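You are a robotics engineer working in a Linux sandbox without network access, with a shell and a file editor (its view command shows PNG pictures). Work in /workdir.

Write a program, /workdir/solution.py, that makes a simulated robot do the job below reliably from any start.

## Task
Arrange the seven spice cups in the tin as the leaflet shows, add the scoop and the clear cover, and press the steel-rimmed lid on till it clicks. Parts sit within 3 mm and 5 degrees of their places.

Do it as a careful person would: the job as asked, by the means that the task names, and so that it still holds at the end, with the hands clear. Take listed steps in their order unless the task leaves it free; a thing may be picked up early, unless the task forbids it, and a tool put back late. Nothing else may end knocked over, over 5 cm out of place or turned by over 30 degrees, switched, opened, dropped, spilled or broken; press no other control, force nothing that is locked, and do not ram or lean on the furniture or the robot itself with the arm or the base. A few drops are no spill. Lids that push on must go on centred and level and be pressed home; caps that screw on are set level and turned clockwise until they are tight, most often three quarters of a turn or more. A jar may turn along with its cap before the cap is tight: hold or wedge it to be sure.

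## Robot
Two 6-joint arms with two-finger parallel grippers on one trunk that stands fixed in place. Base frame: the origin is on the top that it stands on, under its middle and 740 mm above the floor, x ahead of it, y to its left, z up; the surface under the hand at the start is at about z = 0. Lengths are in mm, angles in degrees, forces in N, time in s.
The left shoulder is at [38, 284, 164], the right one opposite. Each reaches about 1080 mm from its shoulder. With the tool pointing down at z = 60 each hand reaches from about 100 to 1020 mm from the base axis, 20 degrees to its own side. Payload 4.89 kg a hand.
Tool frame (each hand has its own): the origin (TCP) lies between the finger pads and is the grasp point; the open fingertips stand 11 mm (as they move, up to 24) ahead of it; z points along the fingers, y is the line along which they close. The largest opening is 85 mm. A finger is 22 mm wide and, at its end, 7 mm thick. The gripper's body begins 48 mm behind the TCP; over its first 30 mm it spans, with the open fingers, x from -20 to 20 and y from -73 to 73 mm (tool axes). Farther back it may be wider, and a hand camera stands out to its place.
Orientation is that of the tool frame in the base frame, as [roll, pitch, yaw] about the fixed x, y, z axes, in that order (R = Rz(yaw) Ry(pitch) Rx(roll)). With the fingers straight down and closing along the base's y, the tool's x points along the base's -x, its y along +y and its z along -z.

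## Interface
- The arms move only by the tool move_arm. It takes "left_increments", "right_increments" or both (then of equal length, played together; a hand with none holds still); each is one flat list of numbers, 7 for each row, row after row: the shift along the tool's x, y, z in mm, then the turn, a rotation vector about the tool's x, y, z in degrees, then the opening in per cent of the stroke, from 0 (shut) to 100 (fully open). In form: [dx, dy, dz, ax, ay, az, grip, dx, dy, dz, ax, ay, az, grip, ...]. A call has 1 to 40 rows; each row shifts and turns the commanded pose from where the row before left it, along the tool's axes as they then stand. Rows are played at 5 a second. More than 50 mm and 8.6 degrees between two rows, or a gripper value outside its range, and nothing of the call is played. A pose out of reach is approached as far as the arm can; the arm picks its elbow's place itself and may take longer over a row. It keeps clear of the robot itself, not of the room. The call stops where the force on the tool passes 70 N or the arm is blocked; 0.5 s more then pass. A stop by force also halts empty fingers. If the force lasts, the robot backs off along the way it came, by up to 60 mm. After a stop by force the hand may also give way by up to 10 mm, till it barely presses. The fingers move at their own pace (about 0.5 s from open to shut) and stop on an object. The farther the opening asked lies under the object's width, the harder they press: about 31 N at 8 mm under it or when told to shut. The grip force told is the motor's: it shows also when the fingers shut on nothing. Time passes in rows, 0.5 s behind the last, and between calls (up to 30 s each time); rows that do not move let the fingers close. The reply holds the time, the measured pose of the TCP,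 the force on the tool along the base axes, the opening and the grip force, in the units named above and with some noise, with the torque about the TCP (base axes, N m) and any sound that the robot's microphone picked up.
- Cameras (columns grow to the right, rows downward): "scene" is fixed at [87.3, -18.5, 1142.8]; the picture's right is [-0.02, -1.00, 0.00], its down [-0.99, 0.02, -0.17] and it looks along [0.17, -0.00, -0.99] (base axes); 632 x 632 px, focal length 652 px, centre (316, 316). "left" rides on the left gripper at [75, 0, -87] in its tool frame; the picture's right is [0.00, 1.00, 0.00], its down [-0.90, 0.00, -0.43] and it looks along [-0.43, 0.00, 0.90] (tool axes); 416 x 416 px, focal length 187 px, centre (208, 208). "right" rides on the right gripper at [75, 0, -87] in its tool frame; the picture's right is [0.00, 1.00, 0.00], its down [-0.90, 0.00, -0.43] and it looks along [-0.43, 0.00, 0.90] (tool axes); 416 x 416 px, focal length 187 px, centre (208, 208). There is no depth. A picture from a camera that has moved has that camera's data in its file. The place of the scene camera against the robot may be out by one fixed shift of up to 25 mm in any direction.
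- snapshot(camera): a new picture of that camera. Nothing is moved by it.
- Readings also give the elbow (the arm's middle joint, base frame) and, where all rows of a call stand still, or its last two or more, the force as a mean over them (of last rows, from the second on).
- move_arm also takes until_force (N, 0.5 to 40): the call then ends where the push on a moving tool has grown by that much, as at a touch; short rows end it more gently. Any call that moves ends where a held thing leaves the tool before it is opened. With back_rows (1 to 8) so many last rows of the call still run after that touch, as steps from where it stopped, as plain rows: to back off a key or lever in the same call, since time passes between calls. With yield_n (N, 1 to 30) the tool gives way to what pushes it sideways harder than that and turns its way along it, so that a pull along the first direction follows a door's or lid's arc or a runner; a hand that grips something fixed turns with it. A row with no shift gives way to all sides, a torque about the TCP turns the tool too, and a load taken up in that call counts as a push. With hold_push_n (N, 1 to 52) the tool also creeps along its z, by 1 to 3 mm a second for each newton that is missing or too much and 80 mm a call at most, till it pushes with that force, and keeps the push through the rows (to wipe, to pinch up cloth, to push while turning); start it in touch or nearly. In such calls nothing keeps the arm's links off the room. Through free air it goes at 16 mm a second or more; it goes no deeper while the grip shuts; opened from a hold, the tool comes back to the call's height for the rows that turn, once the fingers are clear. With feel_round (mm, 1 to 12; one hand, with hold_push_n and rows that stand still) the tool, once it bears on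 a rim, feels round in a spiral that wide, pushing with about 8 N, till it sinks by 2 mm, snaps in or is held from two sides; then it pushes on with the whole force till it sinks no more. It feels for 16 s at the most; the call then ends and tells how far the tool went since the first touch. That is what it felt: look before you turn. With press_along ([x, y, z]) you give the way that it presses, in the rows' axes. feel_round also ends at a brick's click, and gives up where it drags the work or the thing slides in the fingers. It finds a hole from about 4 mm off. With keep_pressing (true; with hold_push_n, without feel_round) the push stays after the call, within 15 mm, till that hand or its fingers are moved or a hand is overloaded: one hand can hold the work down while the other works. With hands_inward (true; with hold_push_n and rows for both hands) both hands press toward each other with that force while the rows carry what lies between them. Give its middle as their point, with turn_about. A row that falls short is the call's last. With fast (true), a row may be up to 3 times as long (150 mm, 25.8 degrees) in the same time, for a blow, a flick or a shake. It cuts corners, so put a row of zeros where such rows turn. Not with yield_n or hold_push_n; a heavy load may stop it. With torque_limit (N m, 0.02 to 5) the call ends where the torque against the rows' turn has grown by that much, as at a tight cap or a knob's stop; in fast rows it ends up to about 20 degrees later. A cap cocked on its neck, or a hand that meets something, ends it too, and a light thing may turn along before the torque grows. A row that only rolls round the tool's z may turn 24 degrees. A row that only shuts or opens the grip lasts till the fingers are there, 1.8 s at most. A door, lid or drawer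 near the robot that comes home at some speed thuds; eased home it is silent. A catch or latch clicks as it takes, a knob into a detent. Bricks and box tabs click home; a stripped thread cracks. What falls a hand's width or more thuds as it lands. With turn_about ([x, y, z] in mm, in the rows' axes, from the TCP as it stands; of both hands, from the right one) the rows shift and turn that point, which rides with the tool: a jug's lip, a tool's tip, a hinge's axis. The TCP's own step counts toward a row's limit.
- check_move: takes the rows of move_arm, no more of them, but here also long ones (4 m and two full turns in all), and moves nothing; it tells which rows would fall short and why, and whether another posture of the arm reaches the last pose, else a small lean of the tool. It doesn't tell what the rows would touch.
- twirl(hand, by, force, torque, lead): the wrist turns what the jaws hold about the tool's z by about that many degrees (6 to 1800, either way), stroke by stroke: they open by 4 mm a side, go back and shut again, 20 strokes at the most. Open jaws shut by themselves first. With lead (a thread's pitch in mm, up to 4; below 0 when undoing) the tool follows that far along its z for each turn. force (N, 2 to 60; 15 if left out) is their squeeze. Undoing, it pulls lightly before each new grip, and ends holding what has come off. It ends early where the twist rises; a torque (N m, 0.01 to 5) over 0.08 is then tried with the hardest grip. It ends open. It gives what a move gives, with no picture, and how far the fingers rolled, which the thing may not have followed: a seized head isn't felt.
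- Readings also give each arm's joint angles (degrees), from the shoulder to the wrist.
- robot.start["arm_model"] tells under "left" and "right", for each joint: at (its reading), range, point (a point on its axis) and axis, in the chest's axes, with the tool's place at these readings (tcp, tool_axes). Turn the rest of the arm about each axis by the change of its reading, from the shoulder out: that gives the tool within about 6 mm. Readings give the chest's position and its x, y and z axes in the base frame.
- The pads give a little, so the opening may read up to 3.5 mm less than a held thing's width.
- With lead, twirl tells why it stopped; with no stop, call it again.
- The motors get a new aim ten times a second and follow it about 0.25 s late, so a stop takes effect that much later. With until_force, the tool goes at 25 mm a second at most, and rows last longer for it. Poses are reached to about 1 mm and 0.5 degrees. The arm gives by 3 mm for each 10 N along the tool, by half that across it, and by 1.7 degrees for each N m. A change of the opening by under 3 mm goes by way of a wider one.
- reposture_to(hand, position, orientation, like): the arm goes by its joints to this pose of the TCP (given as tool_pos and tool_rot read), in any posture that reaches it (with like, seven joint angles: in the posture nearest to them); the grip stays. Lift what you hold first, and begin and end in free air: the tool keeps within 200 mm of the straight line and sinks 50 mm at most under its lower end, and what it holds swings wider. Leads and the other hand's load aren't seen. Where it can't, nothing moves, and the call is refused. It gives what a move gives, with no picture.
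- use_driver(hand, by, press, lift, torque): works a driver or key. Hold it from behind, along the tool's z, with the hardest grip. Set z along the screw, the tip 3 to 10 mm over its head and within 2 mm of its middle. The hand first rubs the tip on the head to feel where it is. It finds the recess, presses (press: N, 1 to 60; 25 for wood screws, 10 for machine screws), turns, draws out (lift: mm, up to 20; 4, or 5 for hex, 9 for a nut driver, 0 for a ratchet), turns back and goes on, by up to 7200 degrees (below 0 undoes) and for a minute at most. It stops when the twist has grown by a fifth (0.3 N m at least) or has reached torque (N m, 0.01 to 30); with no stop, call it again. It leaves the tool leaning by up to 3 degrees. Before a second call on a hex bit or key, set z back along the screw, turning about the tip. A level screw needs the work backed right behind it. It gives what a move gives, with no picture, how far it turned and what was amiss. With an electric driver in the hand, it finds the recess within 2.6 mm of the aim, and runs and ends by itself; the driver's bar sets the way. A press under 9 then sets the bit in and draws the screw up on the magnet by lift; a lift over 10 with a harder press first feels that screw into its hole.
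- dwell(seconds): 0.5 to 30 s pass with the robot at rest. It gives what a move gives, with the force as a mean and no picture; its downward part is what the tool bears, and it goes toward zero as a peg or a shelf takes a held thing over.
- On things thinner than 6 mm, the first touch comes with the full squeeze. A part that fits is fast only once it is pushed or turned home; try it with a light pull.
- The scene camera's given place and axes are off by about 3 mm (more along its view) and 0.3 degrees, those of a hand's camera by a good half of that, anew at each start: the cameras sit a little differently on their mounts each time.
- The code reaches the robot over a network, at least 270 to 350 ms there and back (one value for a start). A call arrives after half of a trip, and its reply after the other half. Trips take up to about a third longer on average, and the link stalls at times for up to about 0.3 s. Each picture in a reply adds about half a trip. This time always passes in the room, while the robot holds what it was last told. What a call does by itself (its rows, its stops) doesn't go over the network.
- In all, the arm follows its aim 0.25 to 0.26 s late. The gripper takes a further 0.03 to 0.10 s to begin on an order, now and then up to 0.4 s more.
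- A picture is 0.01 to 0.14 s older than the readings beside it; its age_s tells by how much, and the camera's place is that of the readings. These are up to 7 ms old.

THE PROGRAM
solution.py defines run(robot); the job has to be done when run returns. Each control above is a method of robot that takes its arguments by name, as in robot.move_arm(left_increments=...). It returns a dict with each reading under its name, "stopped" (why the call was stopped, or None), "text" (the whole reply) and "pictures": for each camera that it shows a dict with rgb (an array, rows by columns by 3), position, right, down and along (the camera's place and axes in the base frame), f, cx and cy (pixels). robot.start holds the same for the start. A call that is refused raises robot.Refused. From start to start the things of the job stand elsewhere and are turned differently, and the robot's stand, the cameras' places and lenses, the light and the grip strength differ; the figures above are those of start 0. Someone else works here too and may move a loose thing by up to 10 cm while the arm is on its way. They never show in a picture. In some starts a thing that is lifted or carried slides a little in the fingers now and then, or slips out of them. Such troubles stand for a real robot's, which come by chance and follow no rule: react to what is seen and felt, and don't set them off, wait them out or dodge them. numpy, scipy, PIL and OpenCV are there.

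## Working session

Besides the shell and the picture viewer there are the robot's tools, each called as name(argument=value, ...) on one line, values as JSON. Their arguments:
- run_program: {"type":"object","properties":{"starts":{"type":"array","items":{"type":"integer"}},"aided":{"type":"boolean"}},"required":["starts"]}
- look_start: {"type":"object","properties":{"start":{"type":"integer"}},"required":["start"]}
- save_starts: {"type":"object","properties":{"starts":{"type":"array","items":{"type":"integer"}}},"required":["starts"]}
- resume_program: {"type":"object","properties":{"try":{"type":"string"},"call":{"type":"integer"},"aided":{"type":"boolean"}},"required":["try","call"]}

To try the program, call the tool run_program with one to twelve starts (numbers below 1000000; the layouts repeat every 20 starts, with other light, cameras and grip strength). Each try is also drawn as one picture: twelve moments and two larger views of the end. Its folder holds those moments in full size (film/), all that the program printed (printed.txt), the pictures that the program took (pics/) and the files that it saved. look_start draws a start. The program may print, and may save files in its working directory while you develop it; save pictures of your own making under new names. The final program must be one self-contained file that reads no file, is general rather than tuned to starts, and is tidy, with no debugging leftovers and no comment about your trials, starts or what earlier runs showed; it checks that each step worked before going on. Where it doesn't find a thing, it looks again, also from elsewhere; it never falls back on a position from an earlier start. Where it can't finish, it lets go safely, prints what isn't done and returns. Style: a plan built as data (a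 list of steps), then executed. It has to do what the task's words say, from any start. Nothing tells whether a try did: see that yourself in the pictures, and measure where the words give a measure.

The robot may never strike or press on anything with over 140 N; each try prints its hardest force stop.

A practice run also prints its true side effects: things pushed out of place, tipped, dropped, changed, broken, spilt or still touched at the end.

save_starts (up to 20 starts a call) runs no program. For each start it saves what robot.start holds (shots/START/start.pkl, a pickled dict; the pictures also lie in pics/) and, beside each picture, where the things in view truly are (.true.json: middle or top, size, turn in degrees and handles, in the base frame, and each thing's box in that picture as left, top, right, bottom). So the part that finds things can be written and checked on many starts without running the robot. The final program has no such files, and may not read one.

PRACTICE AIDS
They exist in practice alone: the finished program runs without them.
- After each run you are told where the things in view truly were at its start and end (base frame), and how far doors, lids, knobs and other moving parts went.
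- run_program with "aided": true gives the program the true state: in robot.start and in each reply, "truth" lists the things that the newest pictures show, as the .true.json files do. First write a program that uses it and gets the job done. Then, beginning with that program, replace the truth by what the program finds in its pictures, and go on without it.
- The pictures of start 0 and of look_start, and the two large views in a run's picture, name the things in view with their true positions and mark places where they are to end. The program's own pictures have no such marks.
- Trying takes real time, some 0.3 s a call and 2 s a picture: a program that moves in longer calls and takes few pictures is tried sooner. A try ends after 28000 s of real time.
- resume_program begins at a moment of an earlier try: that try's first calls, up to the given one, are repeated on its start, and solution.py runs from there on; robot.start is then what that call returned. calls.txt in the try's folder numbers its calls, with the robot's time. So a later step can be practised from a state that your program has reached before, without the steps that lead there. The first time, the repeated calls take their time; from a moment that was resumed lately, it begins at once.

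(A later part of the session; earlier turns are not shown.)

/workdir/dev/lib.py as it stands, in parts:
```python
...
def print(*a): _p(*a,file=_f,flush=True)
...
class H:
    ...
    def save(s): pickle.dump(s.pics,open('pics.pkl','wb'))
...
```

```bash
cd /workdir; sed -n 420,850p solution.py
```

```text
    """How well a part's outline matches the edges in some views, for many feet and frames (axes in columns)."""
    total, weight = 0.0, 1.9 * shape.rims[0].radius * len(views)
    for view, field in zip(views, fields):
        foot, own = ((feet - view.origin) @ view.axes.T).astype(np.float32), (view.axes @ frames).astype(np.float32)
        up = own[..., 2]
        over = -np.sum(foot * up, axis=1, keepdims=True)
        away = np.linalg.norm(foot + over * up, axis=1, keepdims=True)
        toward = -(foot + over * up) / away
        groups = [(np.dstack([toward, np.cross(up, toward), up]), outline(shape, away, over, count))]
        if shape is SCOOP:
            groups.append((own, [line(*[(end, side * HANDLE_WIDTH, shape.height - 1.0) for end in HANDLE_SPAN],
                                      away > 0.0, count // 3) for side in (-0.5, 0.5)]))
        for axes, pieces in groups:
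            middles, runs, seen = (np.concatenate(part, dtype=np.float32).T for part in zip(*pieces))
            (x, y, z), (dx, dy, dz) = np.moveaxis(foot[..., None] + axes @ middles, 1, 0), np.moveaxis(axes @ runs, 1, 0)
            x, y = np.array([x, y]) / np.maximum(z, 1.0)
            dx, dy = dx - x * dz, dy - y * dz
            edges = cv2.remap(field, (np.dstack([x, y]) * view.f + view.centre).astype(np.float32), None, cv2.INTER_LINEAR)
            length = np.hypot(dx, dy) + 1e-3
            total += np.sum(seen * (edges[..., 0] * (dy * dy - dx * dx) - edges[..., 1] * 2.0 * dx * dy) / length, axis=1)
            weight += np.sum(seen * edges[..., 2] * length, axis=1)
    return total / weight


def recognise_askew(shape, views, centre, half, taken, tin):
    """The place and tilt at which a part's outline matches best, and that match: random guesses, bred round the best."""
    random, radius = np.random.default_rng(len(views)), shape.rims[0].radius
    pivot = shape.height / 2.0 if shape.bottom else shape.rims[0].height
    count = int(200_000 + 30.0 * half ** 2 * (3.0 if shape is SCOOP else 1.0))
    middles = at(centre, 0.0) + random.uniform((-half, -half, 0.0), (half, half, 55.0 if shape is SCOOP else 100.0), (count, 3))
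    angles = random.uniform((0.0, -0.1 if shape.bottom else 0.8, 0.0), (2.0 * np.pi, 1.0, 2.0 * np.pi), (count, 3))
    angles[:, 1] = np.arccos(angles[:, 1])
    frames = Rotation.from_euler("ZYZ", angles).as_matrix()
    for stage, spread in enumerate(min(1.0, radius / 18.0) * np.array([3.0, 2.4, 1.8, 1.2, 0.7, 0.4, 0.25])):
        turn = spread / np.clip(radius, 20.0, 70.0)
        if stage:
            jitter = random.normal(size=(10 * len(middles), 6)) * (np.arange(10 * len(middles)) % 10 > 0)[:, None]
            middles = np.repeat(middles, 10, axis=0) + jitter[:, :3] * spread * [1.0, 1.0, 1.5]
            frames = Rotation.from_rotvec(jitter[:, 3:] * turn).as_matrix() @ np.repeat(frames, 10, axis=0)
        ups = frames[..., 2]
        lowest = middles[:, 2] - pivot * np.abs(ups[:, 2]) - radius * np.hypot(ups[:, 0], ups[:, 1])
        borne = np.linalg.norm((middles - tin)[:, :2], axis=1) < TIN.reach + radius
        free = (lowest > -4.0) & (lowest < np.where(borne, TIN.height + 4.0, 10.0))
        free &= borne | (middles[:, 0] < BACK + (10.0 if shape is CUP else 100.0))      # the leaflet shows cups too
        for foot in taken:
            free &= np.linalg.norm(middles - foot - CUP.height / 2.0 * UP, axis=1) > min(38.0, 1.4 * radius)
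        middles, frames, ups = middles[free], frames[free], ups[free]
        fields = [view.edge_field(0.8 * spread) for view in views]
        pieces = (12 if stage < 2 else 24) * (1 if shape.bottom else 2)
        scores = np.concatenate([outline_scores(views, fields, shape, (middles[k:k + 4000] - pivot * ups[k:k + 4000]),
                                                frames[k:k + 4000], pieces) for k in range(0, len(middles), 4000)])
        order = np.argsort(-scores)[:50_000]
        cells = np.round(np.column_stack([middles[order] / spread, ups[order] / turn]) / 2.5)
        order = order[np.sort(np.unique(cells, axis=0, return_index=True)[1])[:int(6000 * 0.55 ** stage)]]
        middles, frames, scores = middles[order], frames[order], scores[order]
    return Place(middles[0] - pivot * frames[0, :, 2], bearing(frames[0, :, 0]), frames[0, :, 2]), scores[0]


# ---------------------------------------------------------------- moving

STROKE = 85.0
TIP = 24.0              # from the TCP to the ends of nearly shut fingers
WRIST_OFFSET = 127.5    # of the wrist, sideways from the plane in which the arm bends
TRAVEL_Z = 150.0        # the empty hand passes over all parts at this height
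BACK = 500.0            # the leaflet stands behind about this x


class Pose(NamedTuple):
    """The hand, fingers down. Its camera is on the side away from yaw, and lean tips the fingers toward yaw."""
    p: np.ndarray
    yaw: float
    lean: float = 0.0

    @property
    def rot(self):
        return Rotation.from_euler("xyz", [180.0, self.lean, 180.0 + self.yaw], degrees=True).as_matrix()

    def shifted(self, xy=(0.0, 0.0), z=0.0):
        return self._replace(p=self.p + at(xy, z))

    def backed(self, distance):
        return self._replace(p=self.p - distance * self.rot[:, 2])

    def at_least(self, z):
        return self._replace(p=at(self.p, max(self.p[2], z)))


class Arm:
    """One arm. Rows add to the commanded pose, so that is tracked in aim and aim_rot."""

    def __init__(self, robot, side):
        self.robot, self.side, self.reply = robot, side, robot.start
        self.sign = 1.0 if side == "left" else -1.0
        self.base = np.add(robot.start["arm_model"][side]["point"][0][:2], robot.start["chest position"][:2])
        self.aim, self.aim_rot, self.opening = self.pos, self.rot, 0.0
        self.mount, self.calibrated, self.parked = np.zeros(6), False, False

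    @property
    def pos(self):
        return np.array(self.reply[f"{self.side}_tool_pos"])

    @property
    def rot(self):
        return Rotation.from_euler("xyz", self.reply[f"{self.side}_tool_rot"], degrees=True).as_matrix()

    @property
    def width(self):
        return self.reply[f"{self.side}_width"]

    @property
    def pose(self):
        return Pose(self.aim, bearing(self.aim_rot[:, 1]) - 90.0, np.degrees(np.arcsin(-self.aim_rot[2, 0])))

    def look(self):
        return View(self.robot.snapshot(camera=self.side)["pictures"][self.side], self.width, self.mount)

    def relaxed_yaw(self, p):
        """The hand's yaw at a point with the last joint in the middle of its range."""
        offset = np.degrees(np.arcsin(min(1.0, WRIST_OFFSET / apart(p, self.base))))
        return bearing(p[:2] - self.base) + self.sign * offset

    def pose_over(self, xy, z, twist):
        """A pose over a point, or as near to that as is easily reached."""
        p = at(self.base + np.clip(apart(xy, self.base), 270.0, 850.0) * unit(bearing(xy[:2] - self.base)), z)
        return Pose(p, self.relaxed_yaw(p) + twist)

    def strain(self, pose):
        """A cost for poses near the ends of the arm's ranges, near the leaflet, or with the forearm low over the table."""
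        wrist, rot = pose.backed(250.0).p, pose.rot
        radius = apart(wrist, self.base)
        twist = abs(wrap(pose.yaw - self.relaxed_yaw(pose.p)))
        forearm_z = wrist[2] - 100.0 * np.sin(np.arctan2(rot[:2, 2] @ unit(self.relaxed_yaw(wrist)), -rot[2, 2]))
        excess = [300.0 - radius, 248.0 - radius, radius - 800.0, radius - 880.0, twist - 120.0, twist - 168.0,
                  max(pose.p[0] + 100.0 * rot[0, 0], wrist[0]) - BACK, wrist[0] - max(pose.p[0], BACK + 30.0), 130.0 - forearm_z]
        return np.maximum(excess, 0.0) @ [2.0, 15.0, 3.0, 15.0, 1.0, 30.0, 3.0, 100.0, 100.0] + 0.05 * twist

    def swing(self, start, end, pieces=6):
        """Poses on an arc round the arm's base, along which the last joint stays in range, kept in front of the leaflet."""
        def polar(pose):
            twist = wrap(pose.yaw - self.relaxed_yaw(pose.p))
            return bearing(pose.p[:2] - self.base), apart(pose.p, self.base), pose.p[2], twist, pose.lean

        poses = []
        for angle, radius, z, twist, lean in np.linspace(polar(start), polar(end), pieces + 1):
            p = at(np.minimum(self.base + radius * unit(angle), (BACK, np.inf)), z)
            poses.append(Pose(p, self.relaxed_yaw(p) + twist, lean))
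        return poses + [end]

    def route(self, end):
        up = self.pose.at_least(TRAVEL_Z)
        return [up, *self.swing(up, end.at_least(TRAVEL_Z)), end]

    def rows(self, poses, step, turn=8.0):
        rows, p, rot = [], self.aim, self.aim_rot
        for pose in poses:
            spin = Rotation.from_matrix(rot.T @ pose.rot).as_rotvec(degrees=True)
            count = int(np.ceil(max(np.linalg.norm(pose.p - p) / step, np.linalg.norm(spin) / turn, 1e-6)))
            for _ in range(count):
                rows.append([*(rot.T @ (pose.p - p) / count), *(spin / count)])
                rot = rot @ Rotation.from_rotvec(spin / count, degrees=True).as_matrix()
            p = pose.p
        return rows

    def increments(self, rows):
        return {f"{self.side}_increments": [float(v) for row in rows for v in (*row, self.opening / STROKE * 100.0)]}

    def play(self, rows, **options):
        """Plays rows; tells whether they ran to their end."""
        for first in range(0, len(rows), 40):
            self.reply = self.robot.move_arm(**self.increments(rows[first:first + 40]), **options)
            if self.reply["stopped"]:
                return False
        return True

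    def can_follow(self, poses):
        return "fall short" not in self.robot.check_move(**self.increments(self.rows(poses, 1000.0, 120.0)))["text"]

    def follow(self, poses, step=45.0):
        for stretch in (poses, poses[-1:], poses[-1:]):
            ran = self.play(self.rows(stretch, step))
            turned = np.degrees(Rotation.from_matrix(self.rot.T @ poses[-1].rot).magnitude())
            if ran and np.linalg.norm(self.pos - poses[-1].p) < 3.5 and turned < 1.2:
                return self.arrived(poses[-1])
            setback = self.fell_short()
            if not ran:
                break
        raise setback

    def arrived(self, pose):
        """Takes a pose for the aim, trimmed by half of what the hand is off, so that errors do not add up."""
        self.aim, self.aim_rot = pose.p + 0.5 * (self.pos - pose.p), pose.rot

    def fell_short(self):
        """Takes the measured pose for the aim, and tells what stopped the hand."""
        self.aim, self.aim_rot = self.pos, self.rot
        return Setback((self.reply["stopped"] or f"the {self.side} hand did not get where it was sent").split(";")[0])

    def travel(self, pose):
        poses = self.route(pose)
        if not self.can_follow(poses):
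            raise Setback(f"the {self.side} hand has no way to {np.round(pose.p)}")
        self.follow(poses)

    def feel(self, poses, force=4.0, step=3.0):
        """Creeps through poses; tells whether the hand touched something."""
        for pose in poses:
            start = self.aim
            ran = self.play(self.rows([pose], step), until_force=force)
            if not ran and "force on the tool changed" in self.reply["stopped"]:
                way = normed(pose.p - start)
                self.aim = start + way * ((self.pos - start) @ way)
                return True
            if not ran or np.linalg.norm(self.pos - pose.p) > 4.5:
                raise self.fell_short()
            self.arrived(pose)
        return False

    def rise(self, z):
        """Straight up: slowly out from between things, then faster."""
        self.follow([self.pose.at_least(min(z, self.aim[2] + 20.0))], 4.0)
        self.follow([self.pose.at_least(z)], 12.0)

    def grip(self, opening):
        self.opening = opening
        self.play([[0.0] * 6] * 3)

    def press(self, force):
        """Pushes straight down; tells whether a click was heard."""
        self.play([[0.0] * 6] * 6, hold_push_n=force, press_along=[float(v) for v in -self.aim_rot[2]])
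        return "snap" in str(self.reply.get("heard"))

    def sweep(self, stops):
        """Swings through stops given as (direction, distance, height) from the arm's base."""
        poses = [self.pose.at_least(TRAVEL_Z + 50.0)]
        for angle, radius, z in stops:
            poses += self.swing(poses[-1], self.pose_over(self.base + radius * unit(angle), z, 0.0))
        self.follow(poses)

    def park(self):
        """Stands the arm upright, out of the other one's way."""
        if not self.parked:
            angle = bearing(self.aim[:2] - self.base)
            self.sweep([(angle, 450.0, 480.0), (angle, 300.0, 690.0), (-self.sign * 115.0, 300.0, 690.0)])
            self.parked = True

    def unpark(self):
        if self.parked:
            self.parked = False
            self.sweep([(-self.sign * 45.0, 300.0, 690.0), (-self.sign * 45.0, 450.0, 300.0)])


# ---------------------------------------------------------------- the job

TABLE_MIDDLE, TABLE_HALF = (330.0, 0.0), (300.0, 520.0)
SURVEY_Z = 260.0
SURVEYS = [     # x, y and yaw of the right hand; the second tour sees everything from elsewhere
    [(450, -330, 0), (470, -330, -150), (480, -80, 160), (480, 130, 180), (460, 330, 180), (380, 330, 50),
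     (230, 330, 30), (180, 150, 20), (370, 80, 0), (230, -60, 0), (300, -240, 0)],
    [(400, -420, -90), (400, -200, -90), (400, 20, -90), (400, 230, -90), (400, 330, -100), (200, 300, -90),
     (200, 80, -90), (230, -130, -90)],
]
CALIBRATION = [(-120.0, 150.0), (-30.0, 115.0), (60.0, 150.0), (150.0, 115.0)]    # twist and height over the tin
INSPECTION = [(-135.0, 150.0), (-45.0, 150.0), (45.0, 150.0), (135.0, 150.0)]
STATION_GAPS = (65.0, 25.0)     # of the fingertips over a part, where the hand looks at it on its way down
LOOK_ROUND = 130.0      # a part is sought this far round its last place
CARRY_FOOT = 88.0       # clears the tin even if the load slides in the fingers
STEEPEST = 65.0         # lean of the hand; a fallen part that is raised so far rights itself
CUP_SPACING = 59.5
NUDGE_REACH = 14.35     # from a cup's middle to the TCP, when the side of the shut fingers meets its wall
FINE, FAIR, ALLOWED = (1.6, 3.0), (2.3, 3.5), (3.0, 5.0)    # mm and degrees off a part's place
TRIES, SEARCHES = 20, 5     # of one step; of the whole table for one part


class Hold(NamedTuple):
    """One way to hold a part."""
    part: str
    grip: Grip
    turn: float
    lean: float

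    @property
    def depth(self):
        return self.grip.under + self.grip.past

    @property
    def rise(self):
        """The height of the TCP over the foot of the upright part."""
        return self.pose(Place(np.zeros(3)), 0.0).p[2]

    @property
    def overhang(self):
        """How much of the part the camera has to see behind the TCP."""
        if self.part != "scoop":
            return 12.0
        return self.grip.out + HANDLE_SPAN[0] if abs(self.turn) > 90.0 else HANDLE_SPAN[1] - self.grip.out

    def pose(self, place, heading):
        yaw = heading + self.turn
        if self.grip is ENDS:
            top = place.above(CUP.height / 2.0) + CUP.reach * UP - 20.0 * place.up[2] * at(place.up, 0.0)
            place = Place(top - CUP.height * UP)
        lean = self.lean - np.degrees(np.arctan2(place.up[:2] @ unit(yaw), place.up[2]))
        pinch = place.above(SHAPES[self.part].height - self.grip.under) + at(self.grip.out * unit(heading), 0.0)
        return Pose(pinch, yaw, max(lean, -STEEPEST)).backed(TIP - self.grip.past)

    def place(self, pose):
        heading, pinch = pose.yaw - self.turn, pose.backed(self.grip.past - TIP).p
        return Place(pinch - at(self.grip.out * unit(heading), SHAPES[self.part].height - self.grip.under), heading)


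class Job:
    def __init__(self, robot):
        self.robot = robot
        self.arms = {side: Arm(robot, side) for side in ("left", "right")}
        self.arm, self.acquainted = self.arms["right"], False
        self.seen, self.lost = {}, set(SHAPES)      # the last place of each part; parts that are not there now
        self.homes = {}                             # where the round parts were first taken from
        self.phase = 0.0                            # the turn of the arrangement in the tin
        self.measured = False                       # the tin and its contents, by this arm and since the last touch
        self.load = None                            # the hold in use and the pose at which it was taken
        self.closed = []                            # cover and lid, once they are on
        self.failed_picks = []                      # as hold and yaw
        self.stopovers = Counter()                  # how often a part was set aside at another one's home
        self.tries, self.corrections, self.vain_searches = Counter(), Counter(), Counter()

    # ---- following the plan

    def execute(self):
        """Works at the first step that is not done, until all are or one has used up its tries."""
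        while steps := self.remaining():
            step = steps[0]
            if self.tries[step.part] == TRIES or SEARCHES in self.vain_searches.values():
                return
            self.tries[step.part] += 1
            try:
                self.perform(step)
            except (Setback, self.robot.Refused) as trouble:
                print(f"{step.part}: {trouble}")
                self.recover()

    def remaining(self):
        return [step for step in PLAN if not self.is_done(step)]

    def is_done(self, step):
        """A part that is hard to correct, or has been corrected already, is given more of the task's tolerance."""
        part = step.part
        if SHAPES[part] in (COVER, LID):
            return part in self.closed
        if self.closed:
            return True
        if part in self.lost or not self.in_tin(part) or self.is_astray(step):
            return False
        hard = part == "scoop" or part == "salt" and self.in_tin("scoop")
        return np.all(self.error(step) <= (FINE, FINE, FAIR, FAIR, ALLOWED)[min(4, self.corrections[part] + 2 * hard)])

    def is_astray(self, step):
        """Whether a part has fallen over, or lies in or on the tin so that it has to be taken away first."""
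        part, shape = step.part, SHAPES[step.part]
        if part in self.lost or part in self.closed:
            return False
        if shape in (COVER, LID):
            return apart(self.seen[part].foot, self.seen["tin"].foot) < TIN.reach + shape.reach - 5.0
        place = self.seen[part]
        misplaced = abs(place.foot[2] - step.floor) > 6.0 or self.error(step)[0] > (45.0 if shape is CUP else 8.0)
        return place.tilt > 0.0 or self.in_tin(part) and misplaced

    def goal(self, step):
        xy = self.seen["tin"].foot[:2] + step.distance * unit(self.phase + step.direction)
        return Place(at(xy, step.floor), self.phase + step.headings[0])

    def error(self, step):
        """How far a part is from its place, in mm and degrees."""
        place, goal = self.seen[step.part], self.goal(step)
        return np.array([apart(place.foot, goal.foot), abs(wrap(place.heading - goal.heading)) * (step.part == "scoop")])

    def in_tin(self, part):
        return part in self.seen and apart(self.seen[part].foot, self.seen["tin"].foot) < TIN.reach

    def perform(self, step):
        """Does the next thing that a step needs."""
        part = step.part
        if not self.acquainted:
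            self.get_acquainted()
        for other in STEPS:
            if other in self.lost and (other == part or self.in_tin(other)):
                self.search(other)
        if strays := [other for other in PLAN if self.is_astray(other)]:
            self.set_aside(max(strays, key=lambda other: self.seen[other.part].foot[2]))
        elif "tin" in self.lost:
            self.search("tin")
        elif not self.measured:
            self.inspect()
        elif part == "salt" and self.in_tin("scoop"):
            self.set_aside(STEPS["scoop"])
        elif SHAPES[part] is CUP and self.in_tin(part):
            self.nudge(step)
        else:
            self.bring(step)

    def bring(self, step):
        """Takes a part to its place in the tin and checks it there."""
        part = step.part
        choice = self.choose(part, [step.grip], self.goal(step), self.phase + np.array(step.headings), measure=True)
        if choice is None and part == "scoop":
            return self.set_aside(step)
        if choice is None:
            raise Setback("neither hand can bring it to the tin")
        hold, pick_heading, set_heading = choice
        self.corrections[part] += self.in_tin(part)
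        self.pick(hold, pick_heading)
        target = hold.pose(self.clear_of_cups(step), set_heading)
        self.carry(hold, target)
        self.seat(hold, self.last_look(hold, target))
        clicked = any(self.arm.press(force) for force in step.presses)
        self.let_go()
        if step.presses and not clicked:
            raise Setback("no click was heard")
        if SHAPES[part] in (COVER, LID):
            self.closed.append(part)
        else:
            self.inspect()

    def set_aside(self, step):
        """Puts a part down outside the tin, where one of about its size stood, and upright if it can be."""
        part, tilted, reach = step.part, self.seen[step.part].tilt > 0.0, SHAPES[step.part].reach
        if part == "scoop":
            grips = [BOWL, BOWL_FOOT] if tilted else [HANDLE, BOWL_TOP] if self.in_tin(part) else [BOWL, BOWL_ASLANT]
        elif tilted and SHAPES[part] is CUP:
            grips = [BODY] if not self.in_tin(part) else [ENDS, BODY] if self.seen[part].tilt > 50.0 else [WALL, BODY]
        else:
            grips = [step.grip]
```

```bash
cd /workdir; sed -n 850,1253p solution.py
```

```text
            grips = [step.grip]
        headings = step.headings if part == "scoop" and not tilted else ANY_WAY

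        def cost(spot):
            goal = Place(self.homes[spot])
            costs = [option[0] for arm in self.arms.values() for option in self.options(arm, part, grips, goal, headings)]
            return (min(costs, default=np.inf) + 10.0 * max(0.0, reach + 45.0 + 40.0 * tilted - self.room(part, goal.foot))
                    + apart(goal.foot, self.seen["tin"].foot) + 400.0 * self.stopovers[part, spot])

        spots = [name for name, foot in self.homes.items() if abs(SHAPES[name].reach - reach) < 10.0
                 and apart(foot, self.seen["tin"].foot) > TIN.reach
                 and all(apart(foot, other) > reach + CUP.reach - 5.0 for other in self.cups_besides(part))]
        for spot in sorted(spots, key=cost):
            goal = Place(self.homes[spot])
            if choice := self.choose(part, grips, goal, headings):
                break
        else:
            raise Setback(f"neither hand can take the {part} to a free spot")
        hold, pick_heading, set_heading = choice
        self.pick(hold, pick_heading)
        self.stopovers[part, spot] += 1
        self.carry(hold, hold.pose(goal, set_heading))
        self.arm.feel([hold.pose(goal, set_heading).shifted(z=z) for z in (30.0, -8.0)])
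        self.let_go()
        if tilted:
            self.lost.add(part)

    def recover(self):
        """Puts back what the hand holds and takes the hand up."""
        self.measured = False
        for go_back in (True, False):
            try:
                if self.load:
                    self.put_back(go_back)
                self.arm.rise(TRAVEL_Z)
                return
            except Setback as trouble:
                print(f"while letting go: {trouble}")

    def put_back(self, go_back):
        hold, origin = self.load
        if go_back and self.holds(hold):
            self.carry(hold, origin)
        if self.holds(hold):
            self.arm.feel([self.arm.pose._replace(p=at(self.arm.aim, hold.rise - 6.0))])
        self.lost.add(hold.part)
        self.let_go()

    # ---- choosing the arm and the hold

    def use(self, arm):
        for other in self.arms.values():
            if other is not arm:
                other.park()
        self.measured &= arm is self.arm
        self.arm = arm
        arm.unpark()

    def cost_over(self, arm, foot):
        return arm.strain(Pose(foot, arm.relaxed_yaw(foot))) + 40.0 * (arm is not self.arm)

    def room(self, part, xy):
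        """The distance from a point to the nearest other part; inside the tin or a cup, to its wall."""
        gaps = {name: apart(xy, place.foot) - SHAPES[name].reach for name, place in self.seen.items() if name != part}
        return min(abs(gap) if SHAPES[name] in (TIN, CUP) else gap for name, gap in gaps.items())

    def cost_of(self, arm, hold, pose):
        """The arm's strain at a pose, its lean, and the lack of room for its fingers and, when it leans far, for its body."""
        fingers = [pose.p + pose.rot @ (x, side * (hold.grip.opening + 15.0), 0.0) for x in (-11.0, 11.0) for side in (-0.5, 0.5)]
        body = [pose.backed(distance).p for distance in (70.0, 140.0) if abs(pose.lean) > 35.0]
        tightness = (max(0.0, 35.0 - min(self.room(hold.part, p) for p in fingers))
                     + sum(max(0.0, 70.0 - self.room(hold.part, p)) for p in body))
        return arm.strain(pose) + 12.0 * abs(pose.lean - hold.grip.slant) + 6.0 * tightness

    def options(self, arm, part, grips, goal, set_headings):
        """All ways for an arm to move a part, as (cost, hold, heading to take it at, heading to set it at), best first."""
        place, options = self.seen[part], []
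        headings = [place.heading] if part == "scoop" and not place.tilt else bearing(place.up) + np.arange(0.0, 360.0, 10.0)
        for hold in (Hold(part, grip, turn, lean) for grip in grips for turn in grip.turns for lean in grip.leans):
            set_cost, set_heading = min((self.cost_of(arm, hold, hold.pose(goal, heading)), heading) for heading in set_headings)
            for heading in headings:
                pose = hold.pose(place, heading)
                failures = sum(failed == hold and abs(wrap(yaw - pose.yaw)) < 25.0 for failed, yaw in self.failed_picks)
                skew = abs(pose.rot[:, 0 if hold.grip is ENDS else 1] @ place.up)
                if failures < 3 and abs(pose.lean) < 40.0 and skew < 0.45:
                    cost = (set_cost + self.cost_of(arm, hold, pose) + 12.0 * abs(pose.lean - hold.grip.slant) + 1500.0 * skew
                            + 100.0 * (failures + grips.index(hold.grip)) + 40.0 * (arm is not self.arm))
                    options.append((cost, hold, heading, set_heading))
        return sorted((option for option in options if option[0] < 3000.0), key=lambda option: option[0])

    def choose(self, part, grips, goal, set_headings, measure=False):
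        """Readies the arm best placed to move a part, and gives the best way that it can do, if any."""
        ranked = [(options, arm) for arm in self.arms.values()
                  if (options := self.options(arm, part, grips, goal, set_headings))]
        for options, arm in sorted(ranked, key=lambda entry: entry[0][0][0]):
            self.use(arm)
            if measure and not self.measured:
                self.inspect()
            for _, hold, pick_heading, set_heading in options[:40]:
                grasp = hold.pose(self.seen[part], pick_heading)
                poses = self.station(hold, grasp, STATION_GAPS[0]), grasp, hold.pose(goal, set_heading)
                if all(arm.can_follow(arm.route(pose.shifted(z=-3.0))) for pose in poses):
                    return hold, pick_heading, set_heading
        return None

    # ---- finding and measuring

    def tour(self, stations):
        self.use(self.arms["right"])
        return self.views_from([Pose(at((x, y), SURVEY_Z), yaw) for x, y, yaw in stations])

    def views_from(self, poses):
        views, self.arm.opening = [], 0.0
        for pose in poses:
            if self.arm.can_follow(self.arm.route(pose)):
                self.arm.follow(self.arm.route(pose))
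                views.append(self.arm.look())
        return views

    def note(self, found):
        """Takes sightings in; what lies in the tin moves with it."""
        if "tin" in found and "tin" in self.seen:
            shift = at(found["tin"].foot - self.seen["tin"].foot, 0.0)
            for part in [part for part in self.seen if self.in_tin(part)]:
                self.seen[part] = self.seen[part]._replace(foot=self.seen[part].foot + shift)
        self.seen.update(found)
        self.lost -= set(found)

    def get_acquainted(self):
        """Looks over the table, finds the tin, calibrates the camera on it and then finds the rest."""
        views = []
        for stations in SURVEYS:
            views += self.tour(stations)
            self.note(recognise(["tin"], views, TABLE_MIDDLE, TABLE_HALF))
            if "tin" not in self.lost:
                break
        else:
            raise Setback("the tin was not found")
        self.calibrate()
        for view in views:
            view.remount(self.arm.mount)
        for parts in (list(SPICES), ["scoop"], ["cover"], ["lid"]):
            self.note(recognise(parts, views, TABLE_MIDDLE, TABLE_HALF))
        self.acquainted = True

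    def cups_besides(self, part):
        return [self.seen[spice].foot for spice in SPICES if part not in (spice, "tin") and spice not in self.lost]

    def spot(self, part, views, half=LOOK_ROUND):
        """Seeks a part round its last place; tells how far from there it is, which is endless if it is not seen."""
        foot = self.seen[part].foot
        near_tin = apart(foot, self.seen["tin"].foot) < TIN.reach + 30.0
        self.lost.add(part)
        found = recognise([part], views, foot, half, (GROUND, *SHAPES[part].perches * near_tin), self.cups_besides(part))
        self.note(found)
        return apart(foot, found[part].foot) if found else np.inf

    def shows_tin_unmoved(self, view):
        place, share = fit_rims([view], TIN, self.seen["tin"])
        return share > 0.45 and apart(place.foot, self.seen["tin"].foot) < (4.0 if self.arm.calibrated else 8.0)

    def search(self, part):
        """Looks for a part from high over its last place, then over the whole table."""
        if part in self.seen:
            foot = self.seen[part].foot
            self.use(min(self.arms.values(), key=lambda arm: self.cost_over(arm, foot)))
            over = np.minimum(foot[:2], (BACK - 30.0, np.inf))
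            if views := self.views_from([self.arm.pose_over(over, 230.0, twist) for twist in (-100.0, 0.0, 100.0)]):
                if SHAPES[part] is CUP and self.in_tin(part):
                    self.spot("tin", views)
                self.spot(part, views, 180.0)
                if part != "tin" and (part in self.lost or not stands_level(views, SHAPES[part], self.seen[part])):
                    self.seek_askew(part, views, foot)
        views = []
        for stations in reversed(SURVEYS):
            if part in self.lost:
                views += self.tour(stations)
                self.note(recognise([part], views, TABLE_MIDDLE, TABLE_HALF, taken=self.cups_besides(part)))
        if part in self.lost:
            self.vain_searches[part] += 1
            raise Setback(f"the {part} was not found")

    def seek_askew(self, part, views, last):
        """Looks at a part that may have fallen over from all sides, first round its last place, then round the best guess."""
        shape, place = SHAPES[part], Place(last)
        taken = [other.foot for name, other in self.seen.items() if name not in (part, "tin", "scoop", *self.lost, *self.closed)]
        others = [name for name in SPICES if name != part and name in self.seen and apart(self.seen[name].foot, last) < 200.0]
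        if shape is CUP and others:
            taken += [other.foot for other in recognise(others, views, last, 230.0).values()]
        for half in (170.0, 30.0):
            poses = [self.arm.pose_over(place.foot, 175.0, twist) for twist, _ in INSPECTION]
            poses = [pose.shifted(-60.0 * unit(pose.yaw)) for pose in poses]
            views = views + self.views_from([pose._replace(lean=25.0) for pose in poses if self.arm.strain(pose) < 200.0])
            place, score = recognise_askew(shape, views, place.foot, half, taken, self.seen["tin"].foot)
        if shape is CUP and place.tilt > 75.0:
            place = max(place, Place(place.above(CUP.height), 0.0, -place.up), key=lambda end: roughness(views, end))
        if score < (0.27 if self.vain_searches[part] else 0.35):
            self.seen[part] = Place(last)
            self.lost.add(part)
        elif not shape.bottom:
            self.note({part: fit_rims(views, shape, place, askew=True)[0]})
        else:
            self.note({part: place})
            if place.tilt < 15.0 and self.spot(part, views, 15.0) == np.inf:
                self.note({part: place})

    def circle_tin(self, stations):
        """Views of the tin from stations round it, begun anew if it is moved meanwhile."""
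        arm = self.arm
        arm.opening = 0.0
        for _ in range(4):
            poses = [arm.pose_over(self.seen["tin"].foot, z, twist) for twist, z in stations]
            views = []
            for pose in poses if wrap(arm.pose.yaw - arm.relaxed_yaw(arm.aim)) < 0.0 else poses[::-1]:
                arm.travel(pose)
                views.append(arm.look())
                if not self.shows_tin_unmoved(views[-1]) and self.spot("tin", views[-1:]) > 14.0:
                    break
            else:
                return views
            if "tin" in self.lost:
                break
        raise Setback("the tin is not where it was")

    def calibrate(self):
        mount, share = fit_mount(self.circle_tin(CALIBRATION), self.seen["tin"])
        if share < 0.3:
            raise Setback(f"the {self.arm.side} camera's views of the tin do not agree")
        self.arm.mount, self.arm.calibrated = mount, True

    def inspect(self):
        """Measures the tin and, while it is open, the parts in it."""
        if not self.arm.calibrated:
            self.calibrate()
        views = self.circle_tin(INSPECTION)
        place, share = fit_rims(views, TIN, self.seen["tin"])
        if share < 0.3:
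            raise Setback("the views of the tin do not agree")
        tin = at(place.foot, 0.0)
        self.note({"tin": Place(tin)})
        for group, floors in ((SPICES, (4.0,)), (["scoop"], SCOOP.perches)):
            parts = [part for part in group if self.in_tin(part)]
            if parts and not self.closed:
                self.lost.update(parts)
                self.note(recognise(parts, views, tin, 70.0, floors))
        turns = [wrap(bearing(self.seen[step.part].foot - tin) - step.direction - self.phase) for step in PLAN
                 if SHAPES[step.part] is CUP and step.distance and self.in_tin(step.part) and step.part not in self.lost]
        if len(turns) < 2 or np.ptp(turns) > 8.0:
            turns = [turn for turn in turns if abs(turn) < 8.0]
        if turns and abs(np.median(turns)) > 5.0 / len(turns):      # the tin has turned with its cups
            self.phase += np.median(turns)
        self.measured = True

    # ---- handling

    def holds(self, hold):
        return abs(self.arm.width - hold.grip.width) < 2.5

    def station(self, hold, grasp, gap):
        """A pose over a grasp from which the fingers do not hide the part."""
        stand_off = max(0.0, hold.overhang + 20.0 - gap * np.tan(np.radians(31.0 + grasp.lean)))
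        pose = grasp.shifted(stand_off * unit(grasp.yaw), hold.depth + gap)
        over_wall = abs(apart(pose.p, self.seen["tin"].foot) - TIN.reach) < 45.0
        return pose.at_least(TIN.height + TIP + 8.0) if over_wall else pose

    def approach(self, hold, heading):
        """Goes down toward a part and, if it stands level, measures it on the way; gives the pose to grip it at."""
        arm, part = self.arm, hold.part

        def grasp():
            place = self.seen[part]
            return hold.pose(place, place.heading if part == "scoop" and not place.tilt else heading)

        arm.travel(self.station(hold, grasp(), STATION_GAPS[0]))
        if self.seen[part].tilt > 0.0:
            return grasp()
        views = [arm.look()]
        if self.measured and self.in_tin(part) and self.shows_tin_unmoved(views[0]):
            return grasp()
        if self.spot(part, views) > 15.0:
            raise Setback("it is not where it was")
        lower = self.station(hold, grasp(), STATION_GAPS[1])
        if arm.can_follow([lower]):
            if arm.feel([lower], step=5.0):
                raise Setback("something is in the hand's way")
            views.append(arm.look())
            if self.spot(part, views[1:]) > 4.0:
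                raise Setback("it is not where it was")
            self.note({part: fit_rims(views, SHAPES[part], self.seen[part])[0]})
        return grasp()

    def pick(self, hold, heading):
        arm, part = self.arm, hold.part
        opening = arm.opening = min(hold.grip.opening, hold.grip.release + 3.0) if self.in_tin(part) else hold.grip.opening
        self.failed_picks.append((hold, heading + hold.turn))
        grasp = self.approach(hold, heading)
        ready = grasp.backed(hold.depth + 4.0)
        if arm.feel([ready.at_least(arm.aim[2]), ready, grasp]) and arm.pos[2] > grasp.p[2] + max(3.6, 0.3 * hold.depth):
            self.lost.add(part)
            raise Setback("the fingers met something on the way down")
        arm.grip(0.0)
        if not self.holds(hold):
            arm.grip(opening)
            self.lost.add(part)
            raise Setback("the fingers did not close on it")
        self.failed_picks.pop()
        self.load = hold, grasp
        if part != "scoop":
            self.homes.setdefault(part, self.seen[part].foot)

    def carry(self, hold, target):
        """Takes the load to over a target, round other parts where that is not much farther."""
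        arm, height, reach = self.arm, CARRY_FOOT + hold.rise, SHAPES[hold.part].reach
        arm.rise(height + reach * abs(np.sin(np.radians(arm.pose.lean - hold.lean))))
        arc = arm.swing(arm.pose, target.at_least(height), 12)
        aside = unit(bearing(target.p - arm.aim) + 90.0) * np.sin(np.radians(np.r_[0:181:15, 180]))[:, None]

        def cost(poses):
            feet = [hold.place(pose).foot for pose in (arm.pose, *poses)]
            return sum(apart(a, b) * (1.0 + 4.0 * (self.room(hold.part, b) < reach + 10.0)
                                      + 0.5 * max(0.0, b[0] + reach - BACK)) for a, b in zip(feet, feet[1:]))

        ways = [[pose.shifted(bulge * side) for pose, side in zip(arc, aside)] for bulge in range(-120, 121, 30)]
        way = next((way for way in sorted(ways, key=cost) if arm.can_follow(way)), None)
        if way is None:
            raise Setback("there is no way to carry it")
        arm.follow(way)
        if not self.holds(hold):
            raise Setback("it is no longer in the fingers")

    def clear_of_cups(self, step):
        """A step's place, shifted a little away from the walls of cups that crowd it."""
        foot = self.goal(step).foot
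        if step.part == "scoop":
            foot = foot + at(0.5 * (self.seen["salt"].foot - self.seen["tin"].foot)[:2], 0.0)
        if SHAPES[step.part] is CUP:
            others = [self.seen[spice].foot for spice in SPICES if spice != step.part and self.in_tin(spice)]
            for _ in range(2):
                foot = foot + sum(at(0.5 * max(0.0, CUP_SPACING - apart(foot, other)) * unit(bearing(foot - other)), 0.0)
                                  for other in others)
        return Place(foot)

    def last_look(self, hold, target):
        """Checks over the tin that it has not moved or, where the load hides it, how the load sits in the fingers."""
        view, shape = self.arm.look(), SHAPES[hold.part]
        if shape in (CUP, SCOOP):
            if not self.shows_tin_unmoved(view):
                raise Setback("the tin is not where it was")
            return target
        expected = hold.place(self.arm.pose._replace(p=self.arm.pos)).foot
        place, share = max((fit_rims([view], shape, Place(expected - slide * UP)) for slide in (0.0, 4.0, 8.0)),
                           key=lambda fit: fit[1])
        if share < 0.3:
            raise Setback("it does not sit level in the fingers")
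        return target._replace(p=target.p + expected - place.foot)

    def seat(self, hold, target):
        """Lowers the load till it touches; if it is caught on an edge, tries a little to each side."""
        lowest, highest = hold.grip.seating
        for offset in (np.zeros(2), *(1.8 * unit(np.array([0.0, 180.0, 90.0, 270.0])))):
            pose = target.shifted(offset)
            stops = [pose.shifted(z=z) for z in (52.0, 32.0, 16.0, lowest + 10.0, lowest) if pose.p[2] + z < self.arm.aim[2] - 2.0]
            if not self.arm.feel([pose.at_least(self.arm.aim[2] - 1.0), *stops], force=3.0, step=2.5) and lowest < 0.0:
                raise Setback("it met nothing where it should stand")
            if self.arm.pos[2] < pose.p[2] + highest:
                return
            self.arm.follow([self.arm.pose.shifted(z=8.0)], 4.0)
        raise Setback("it is caught above its place")

    def let_go(self):
        """Eases the squeeze before opening, so that the fingers do not spring apart."""
        hold, _ = self.load
        self.arm.grip(max(0.0, self.arm.width - 2.7))
        self.arm.grip(hold.grip.release)
        self.seen[hold.part], self.load, self.measured = hold.place(self.arm.pose), None, False
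        self.arm.rise(TRAVEL_Z)

    def nudge(self, step):
        """Pushes a cup to its place from inside, with the fingers shut."""
        arm, cup, goal = self.arm, self.seen[step.part].foot, self.goal(step).foot
        way, z = bearing(goal - cup), step.floor + CUP.height + TIP - 10.0
        start = min((Pose(at(cup, z), yaw) for yaw in (way, way + 180.0)), key=arm.strain)
        end = start._replace(p=at(goal[:2] + NUDGE_REACH * unit(way), z))
        self.corrections[step.part] += 1
        arm.opening = 0.0
        arm.travel(start.at_least(TIN.height + TIP + 15.0))
        if arm.feel([start.shifted(z=20.0), start]):
            raise Setback("the fingers met something on the way down")
        arm.feel([end.shifted(-6.0 * unit(way)), end], force=3.0, step=1.5)
        arm.follow([arm.pose.shifted(-10.0 * unit(way))], 4.0)
        arm.rise(TRAVEL_Z)
        self.seen[step.part] = Place(goal)
        self.inspect()


def run(robot):
    job = Job(robot)
    job.execute()
    try:
        job.arm.rise(SURVEY_Z)
    except Setback as trouble:
        print(f"while taking the hand away: {trouble}")
    left = [step.part for step in job.remaining()]
    print("Not done: " + ", ".join(left) if left else "The tin is filled and its lid has clicked home.")
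```

```bash
cd /workdir; cat dev/build.sh; ls runs/048_start170; for s in runs/048_start17*; do echo "== $s"; cat $s/printed.txt; done; find runs/048_start170 -name "solution*.py" | head
```

```text
#!/bin/bash
cd /workdir/dev; cat src/[a-e]_*.py > final.py
if [ "$1" = final ]; then cp final.py ../solution.py; else cat final.py tail.py $1 > ../solution.py; fi
python3 -m pyflakes final.py 2>/dev/null; python3 -m py_compile ../solution.py && wc -l final.py
calls.txt
film
film.png
pics
printed.txt
solution.py
== runs/048_start170
salt: it is not where it was
The tin is filled and its lid has clicked home.
== runs/048_start171
The tin is filled and its lid has clicked home.
== runs/048_start172
salt: the tin is not where it was
The tin is filled and its lid has clicked home.
== runs/048_start173
sesame: it is not where it was
cover: the tin is not where it was
The tin is filled and its lid has clicked home.
== runs/048_start174
The tin is filled and its lid has clicked home.
== runs/048_start175
salt: the tin is not where it was
salt: stopped in row 6 (right hand): the held thing left the tool
The tin is filled and its lid has clicked home.
== runs/048_start176
mustard seed: it is not where it was
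The tin is filled and its lid has clicked home.
== runs/048_start177
The tin is filled and its lid has clicked home.
== runs/048_start178
The tin is filled and its lid has clicked home.
== runs/048_start179
The tin is filled and its lid has clicked home.
runs/048_start170/solution.py
```

```bash
cd /workdir; for s in runs/048_start17*; do cmp $s/solution.py solution.py && echo "$s same"; done; wc -l runs/048_start173/calls.txt; tail -130 runs/048_start173/calls.txt | cut -c1-150 | grep -n -v check_move | head -100; ls runs/048_start173/pics | grep png | tail -28
```

```text
runs/048_start170 same
runs/048_start171 same
runs/048_start172 same
runs/048_start173 same
runs/048_start174 same
runs/048_start175 same
runs/048_start176 same
runs/048_start177 same
runs/048_start178 same
runs/048_start179 same
601 runs/048_start173/calls.txt
2:473 859.4 s move_arm
3:474 859.7 s snapshot
4:475 862.0 s move_arm
5:476 863.3 s move_arm
7:478 872.5 s move_arm
8:479 872.9 s snapshot
10:481 878.7 s move_arm
11:482 879.0 s snapshot
13:484 885.0 s move_arm
14:485 885.4 s snapshot
16:487 890.3 s move_arm
17:488 890.8 s snapshot
19:490 895.4 s move_arm
20:491 895.8 s snapshot
22:493 900.4 s move_arm
23:494 900.7 s snapshot
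25:496 905.4 s move_arm
26:497 905.7 s snapshot
28:499 909.3 s move_arm
29:500 909.7 s snapshot
31:502 914.4 s move_arm
32:503 914.7 s snapshot
34:505 919.3 s move_arm
35:506 919.7 s snapshot
37:508 924.4 s move_arm
38:509 924.8 s snapshot
40:511 932.9 s move_arm
41:512 936.0 s move_arm
42:513 938.2 s move_arm
43:514 940.5 s move_arm
44:515 942.4 s move_arm
45:516 943.9 s move_arm
46:517 945.7 s move_arm
47:518 947.9 s move_arm
49:520 952.3 s move_arm
50:521 952.7 s snapshot
52:523 957.4 s move_arm
53:524 957.7 s snapshot
55:526 962.4 s move_arm
56:527 962.7 s snapshot
58:529 967.3 s move_arm
59:530 967.6 s snapshot
64:535 977.3 s move_arm
65:536 977.7 s snapshot
67:538 981.1 s move_arm
68:539 981.4 s snapshot
69:540 984.1 s move_arm
70:541 986.4 s move_arm
71:542 988.4 s move_arm
72:543 990.1 s move_arm
73:544 992.1 s move_arm
74:545 994.2 s move_arm
76:547 998.3 s move_arm
77:548 998.6 s snapshot
78:549 999.9 s move_arm
79:550 1001.6 s move_arm
80:551 1003.9 s move_arm
81:552 1006.0 s move_arm
82:553 1007.6 s move_arm
83:554 1009.1 s move_arm
84:555 1010.8 s move_arm
85:556 1012.7 s move_arm
86:557 1014.6 s move_arm
88:559 1019.4 s move_arm
89:560 1019.9 s snapshot
91:562 1024.6 s move_arm
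92:563 1024.9 s snapshot
94:565 1029.5 s move_arm
95:566 1029.9 s snapshot
97:568 1034.6 s move_arm
98:569 1034.9 s snapshot
103:574 1042.5 s move_arm
104:575 1042.9 s snapshot
106:577 1046.2 s move_arm
107:578 1046.6 s snapshot
108:579 1049.1 s move_arm
109:580 1051.7 s move_arm
110:581 1053.9 s move_arm
111:582 1055.6 s move_arm
112:583 1057.5 s move_arm
113:584 1059.5 s move_arm
115:586 1063.6 s move_arm
116:587 1064.0 s snapshot
117:588 1065.3 s move_arm
118:589 1067.0 s move_arm
119:590 1069.0 s move_arm
120:591 1070.7 s move_arm
121:592 1072.7 s move_arm
122:593 1074.8 s move_arm
123:594 1076.8 s move_arm
124:595 1078.8 s move_arm
125:596 1080.4 s move_arm
126:597 1082.5 s move_arm
127:598 1083.9 s move_arm
128:599 1085.1 s move_arm
129:600 1087.0 s move_arm
130:601 1089.5 s move_arm
519_left.png
522_left.png
525_left.png
530_left.png
533_left.png
536_left.png
539_left.png
543_left.png
546_left.png
549_left.png
552_left.png
555_left.png
558_left.png
561_left.png
574_left.png
577_left.png
580_left.png
583_left.png
589_left.png
592_left.png
602_left.png
614_left.png
617_left.png
620_left.png
623_left.png
629_left.png
632_left.png
642_left.png
```

View /workdir/runs/048_start173/film.png

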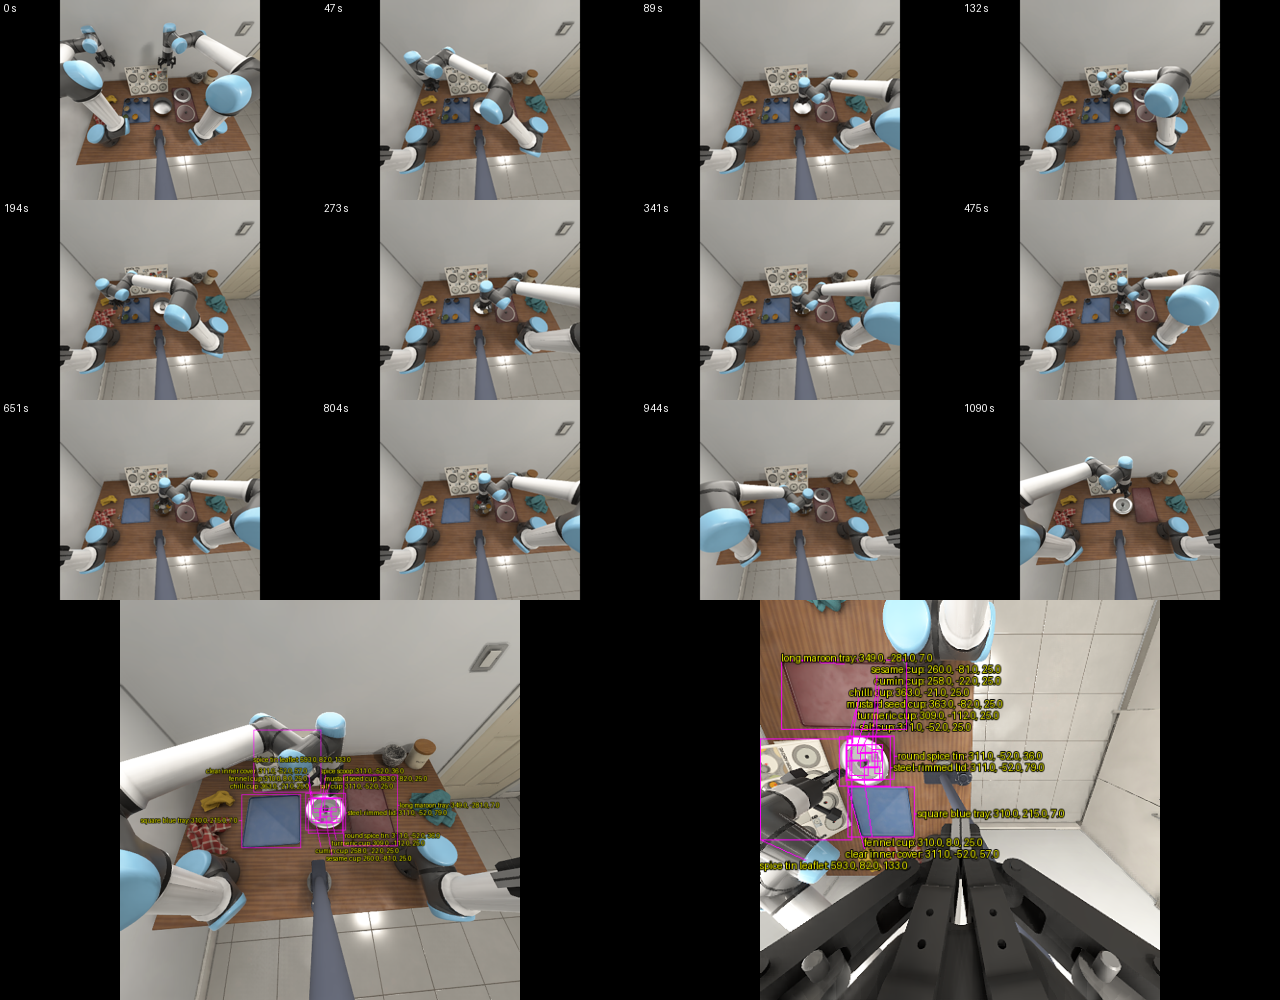

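```bash
cd /workdir; ls runs/048_start170/film; python3 -c "
from PIL import Image
import glob
for f in sorted(glob.glob('runs/048_start170/film/*'))[-4:]: print(f, Image.open(f).size)
for k,grp in enumerate(([170,171,172],[174,175,176],[177,178,179])):
    M=Image.new('RGB',(1600,1680))
    for i,s in enumerate(grp):
        im=Image.open(f'runs/048_start{s}/film.png').convert('RGB')
        M.paste(im.crop((120,660,520,940)).resize((800,560),Image.LANCZOS),(0,560*i))
        M.paste(im.crop((760,610,1160,890)).resize((800,560),Image.LANCZOS),(800,560*i))
    M.save(f'dev/ends_{k}.png')
"
```

```text
00_0s.png
01_46s.png
02_96s.png
03_123s.png
04_180s.png
05_259s.png
06_368s.png
07_509s.png
08_707s.png
09_829s.png
10_968s.png
11_1105s.png
runs/048_start170/film/08_707s.png (640, 400)
runs/048_start170/film/09_829s.png (640, 400)
runs/048_start170/film/10_968s.png (640, 400)
runs/048_start170/film/11_1105s.png (640, 400)
```

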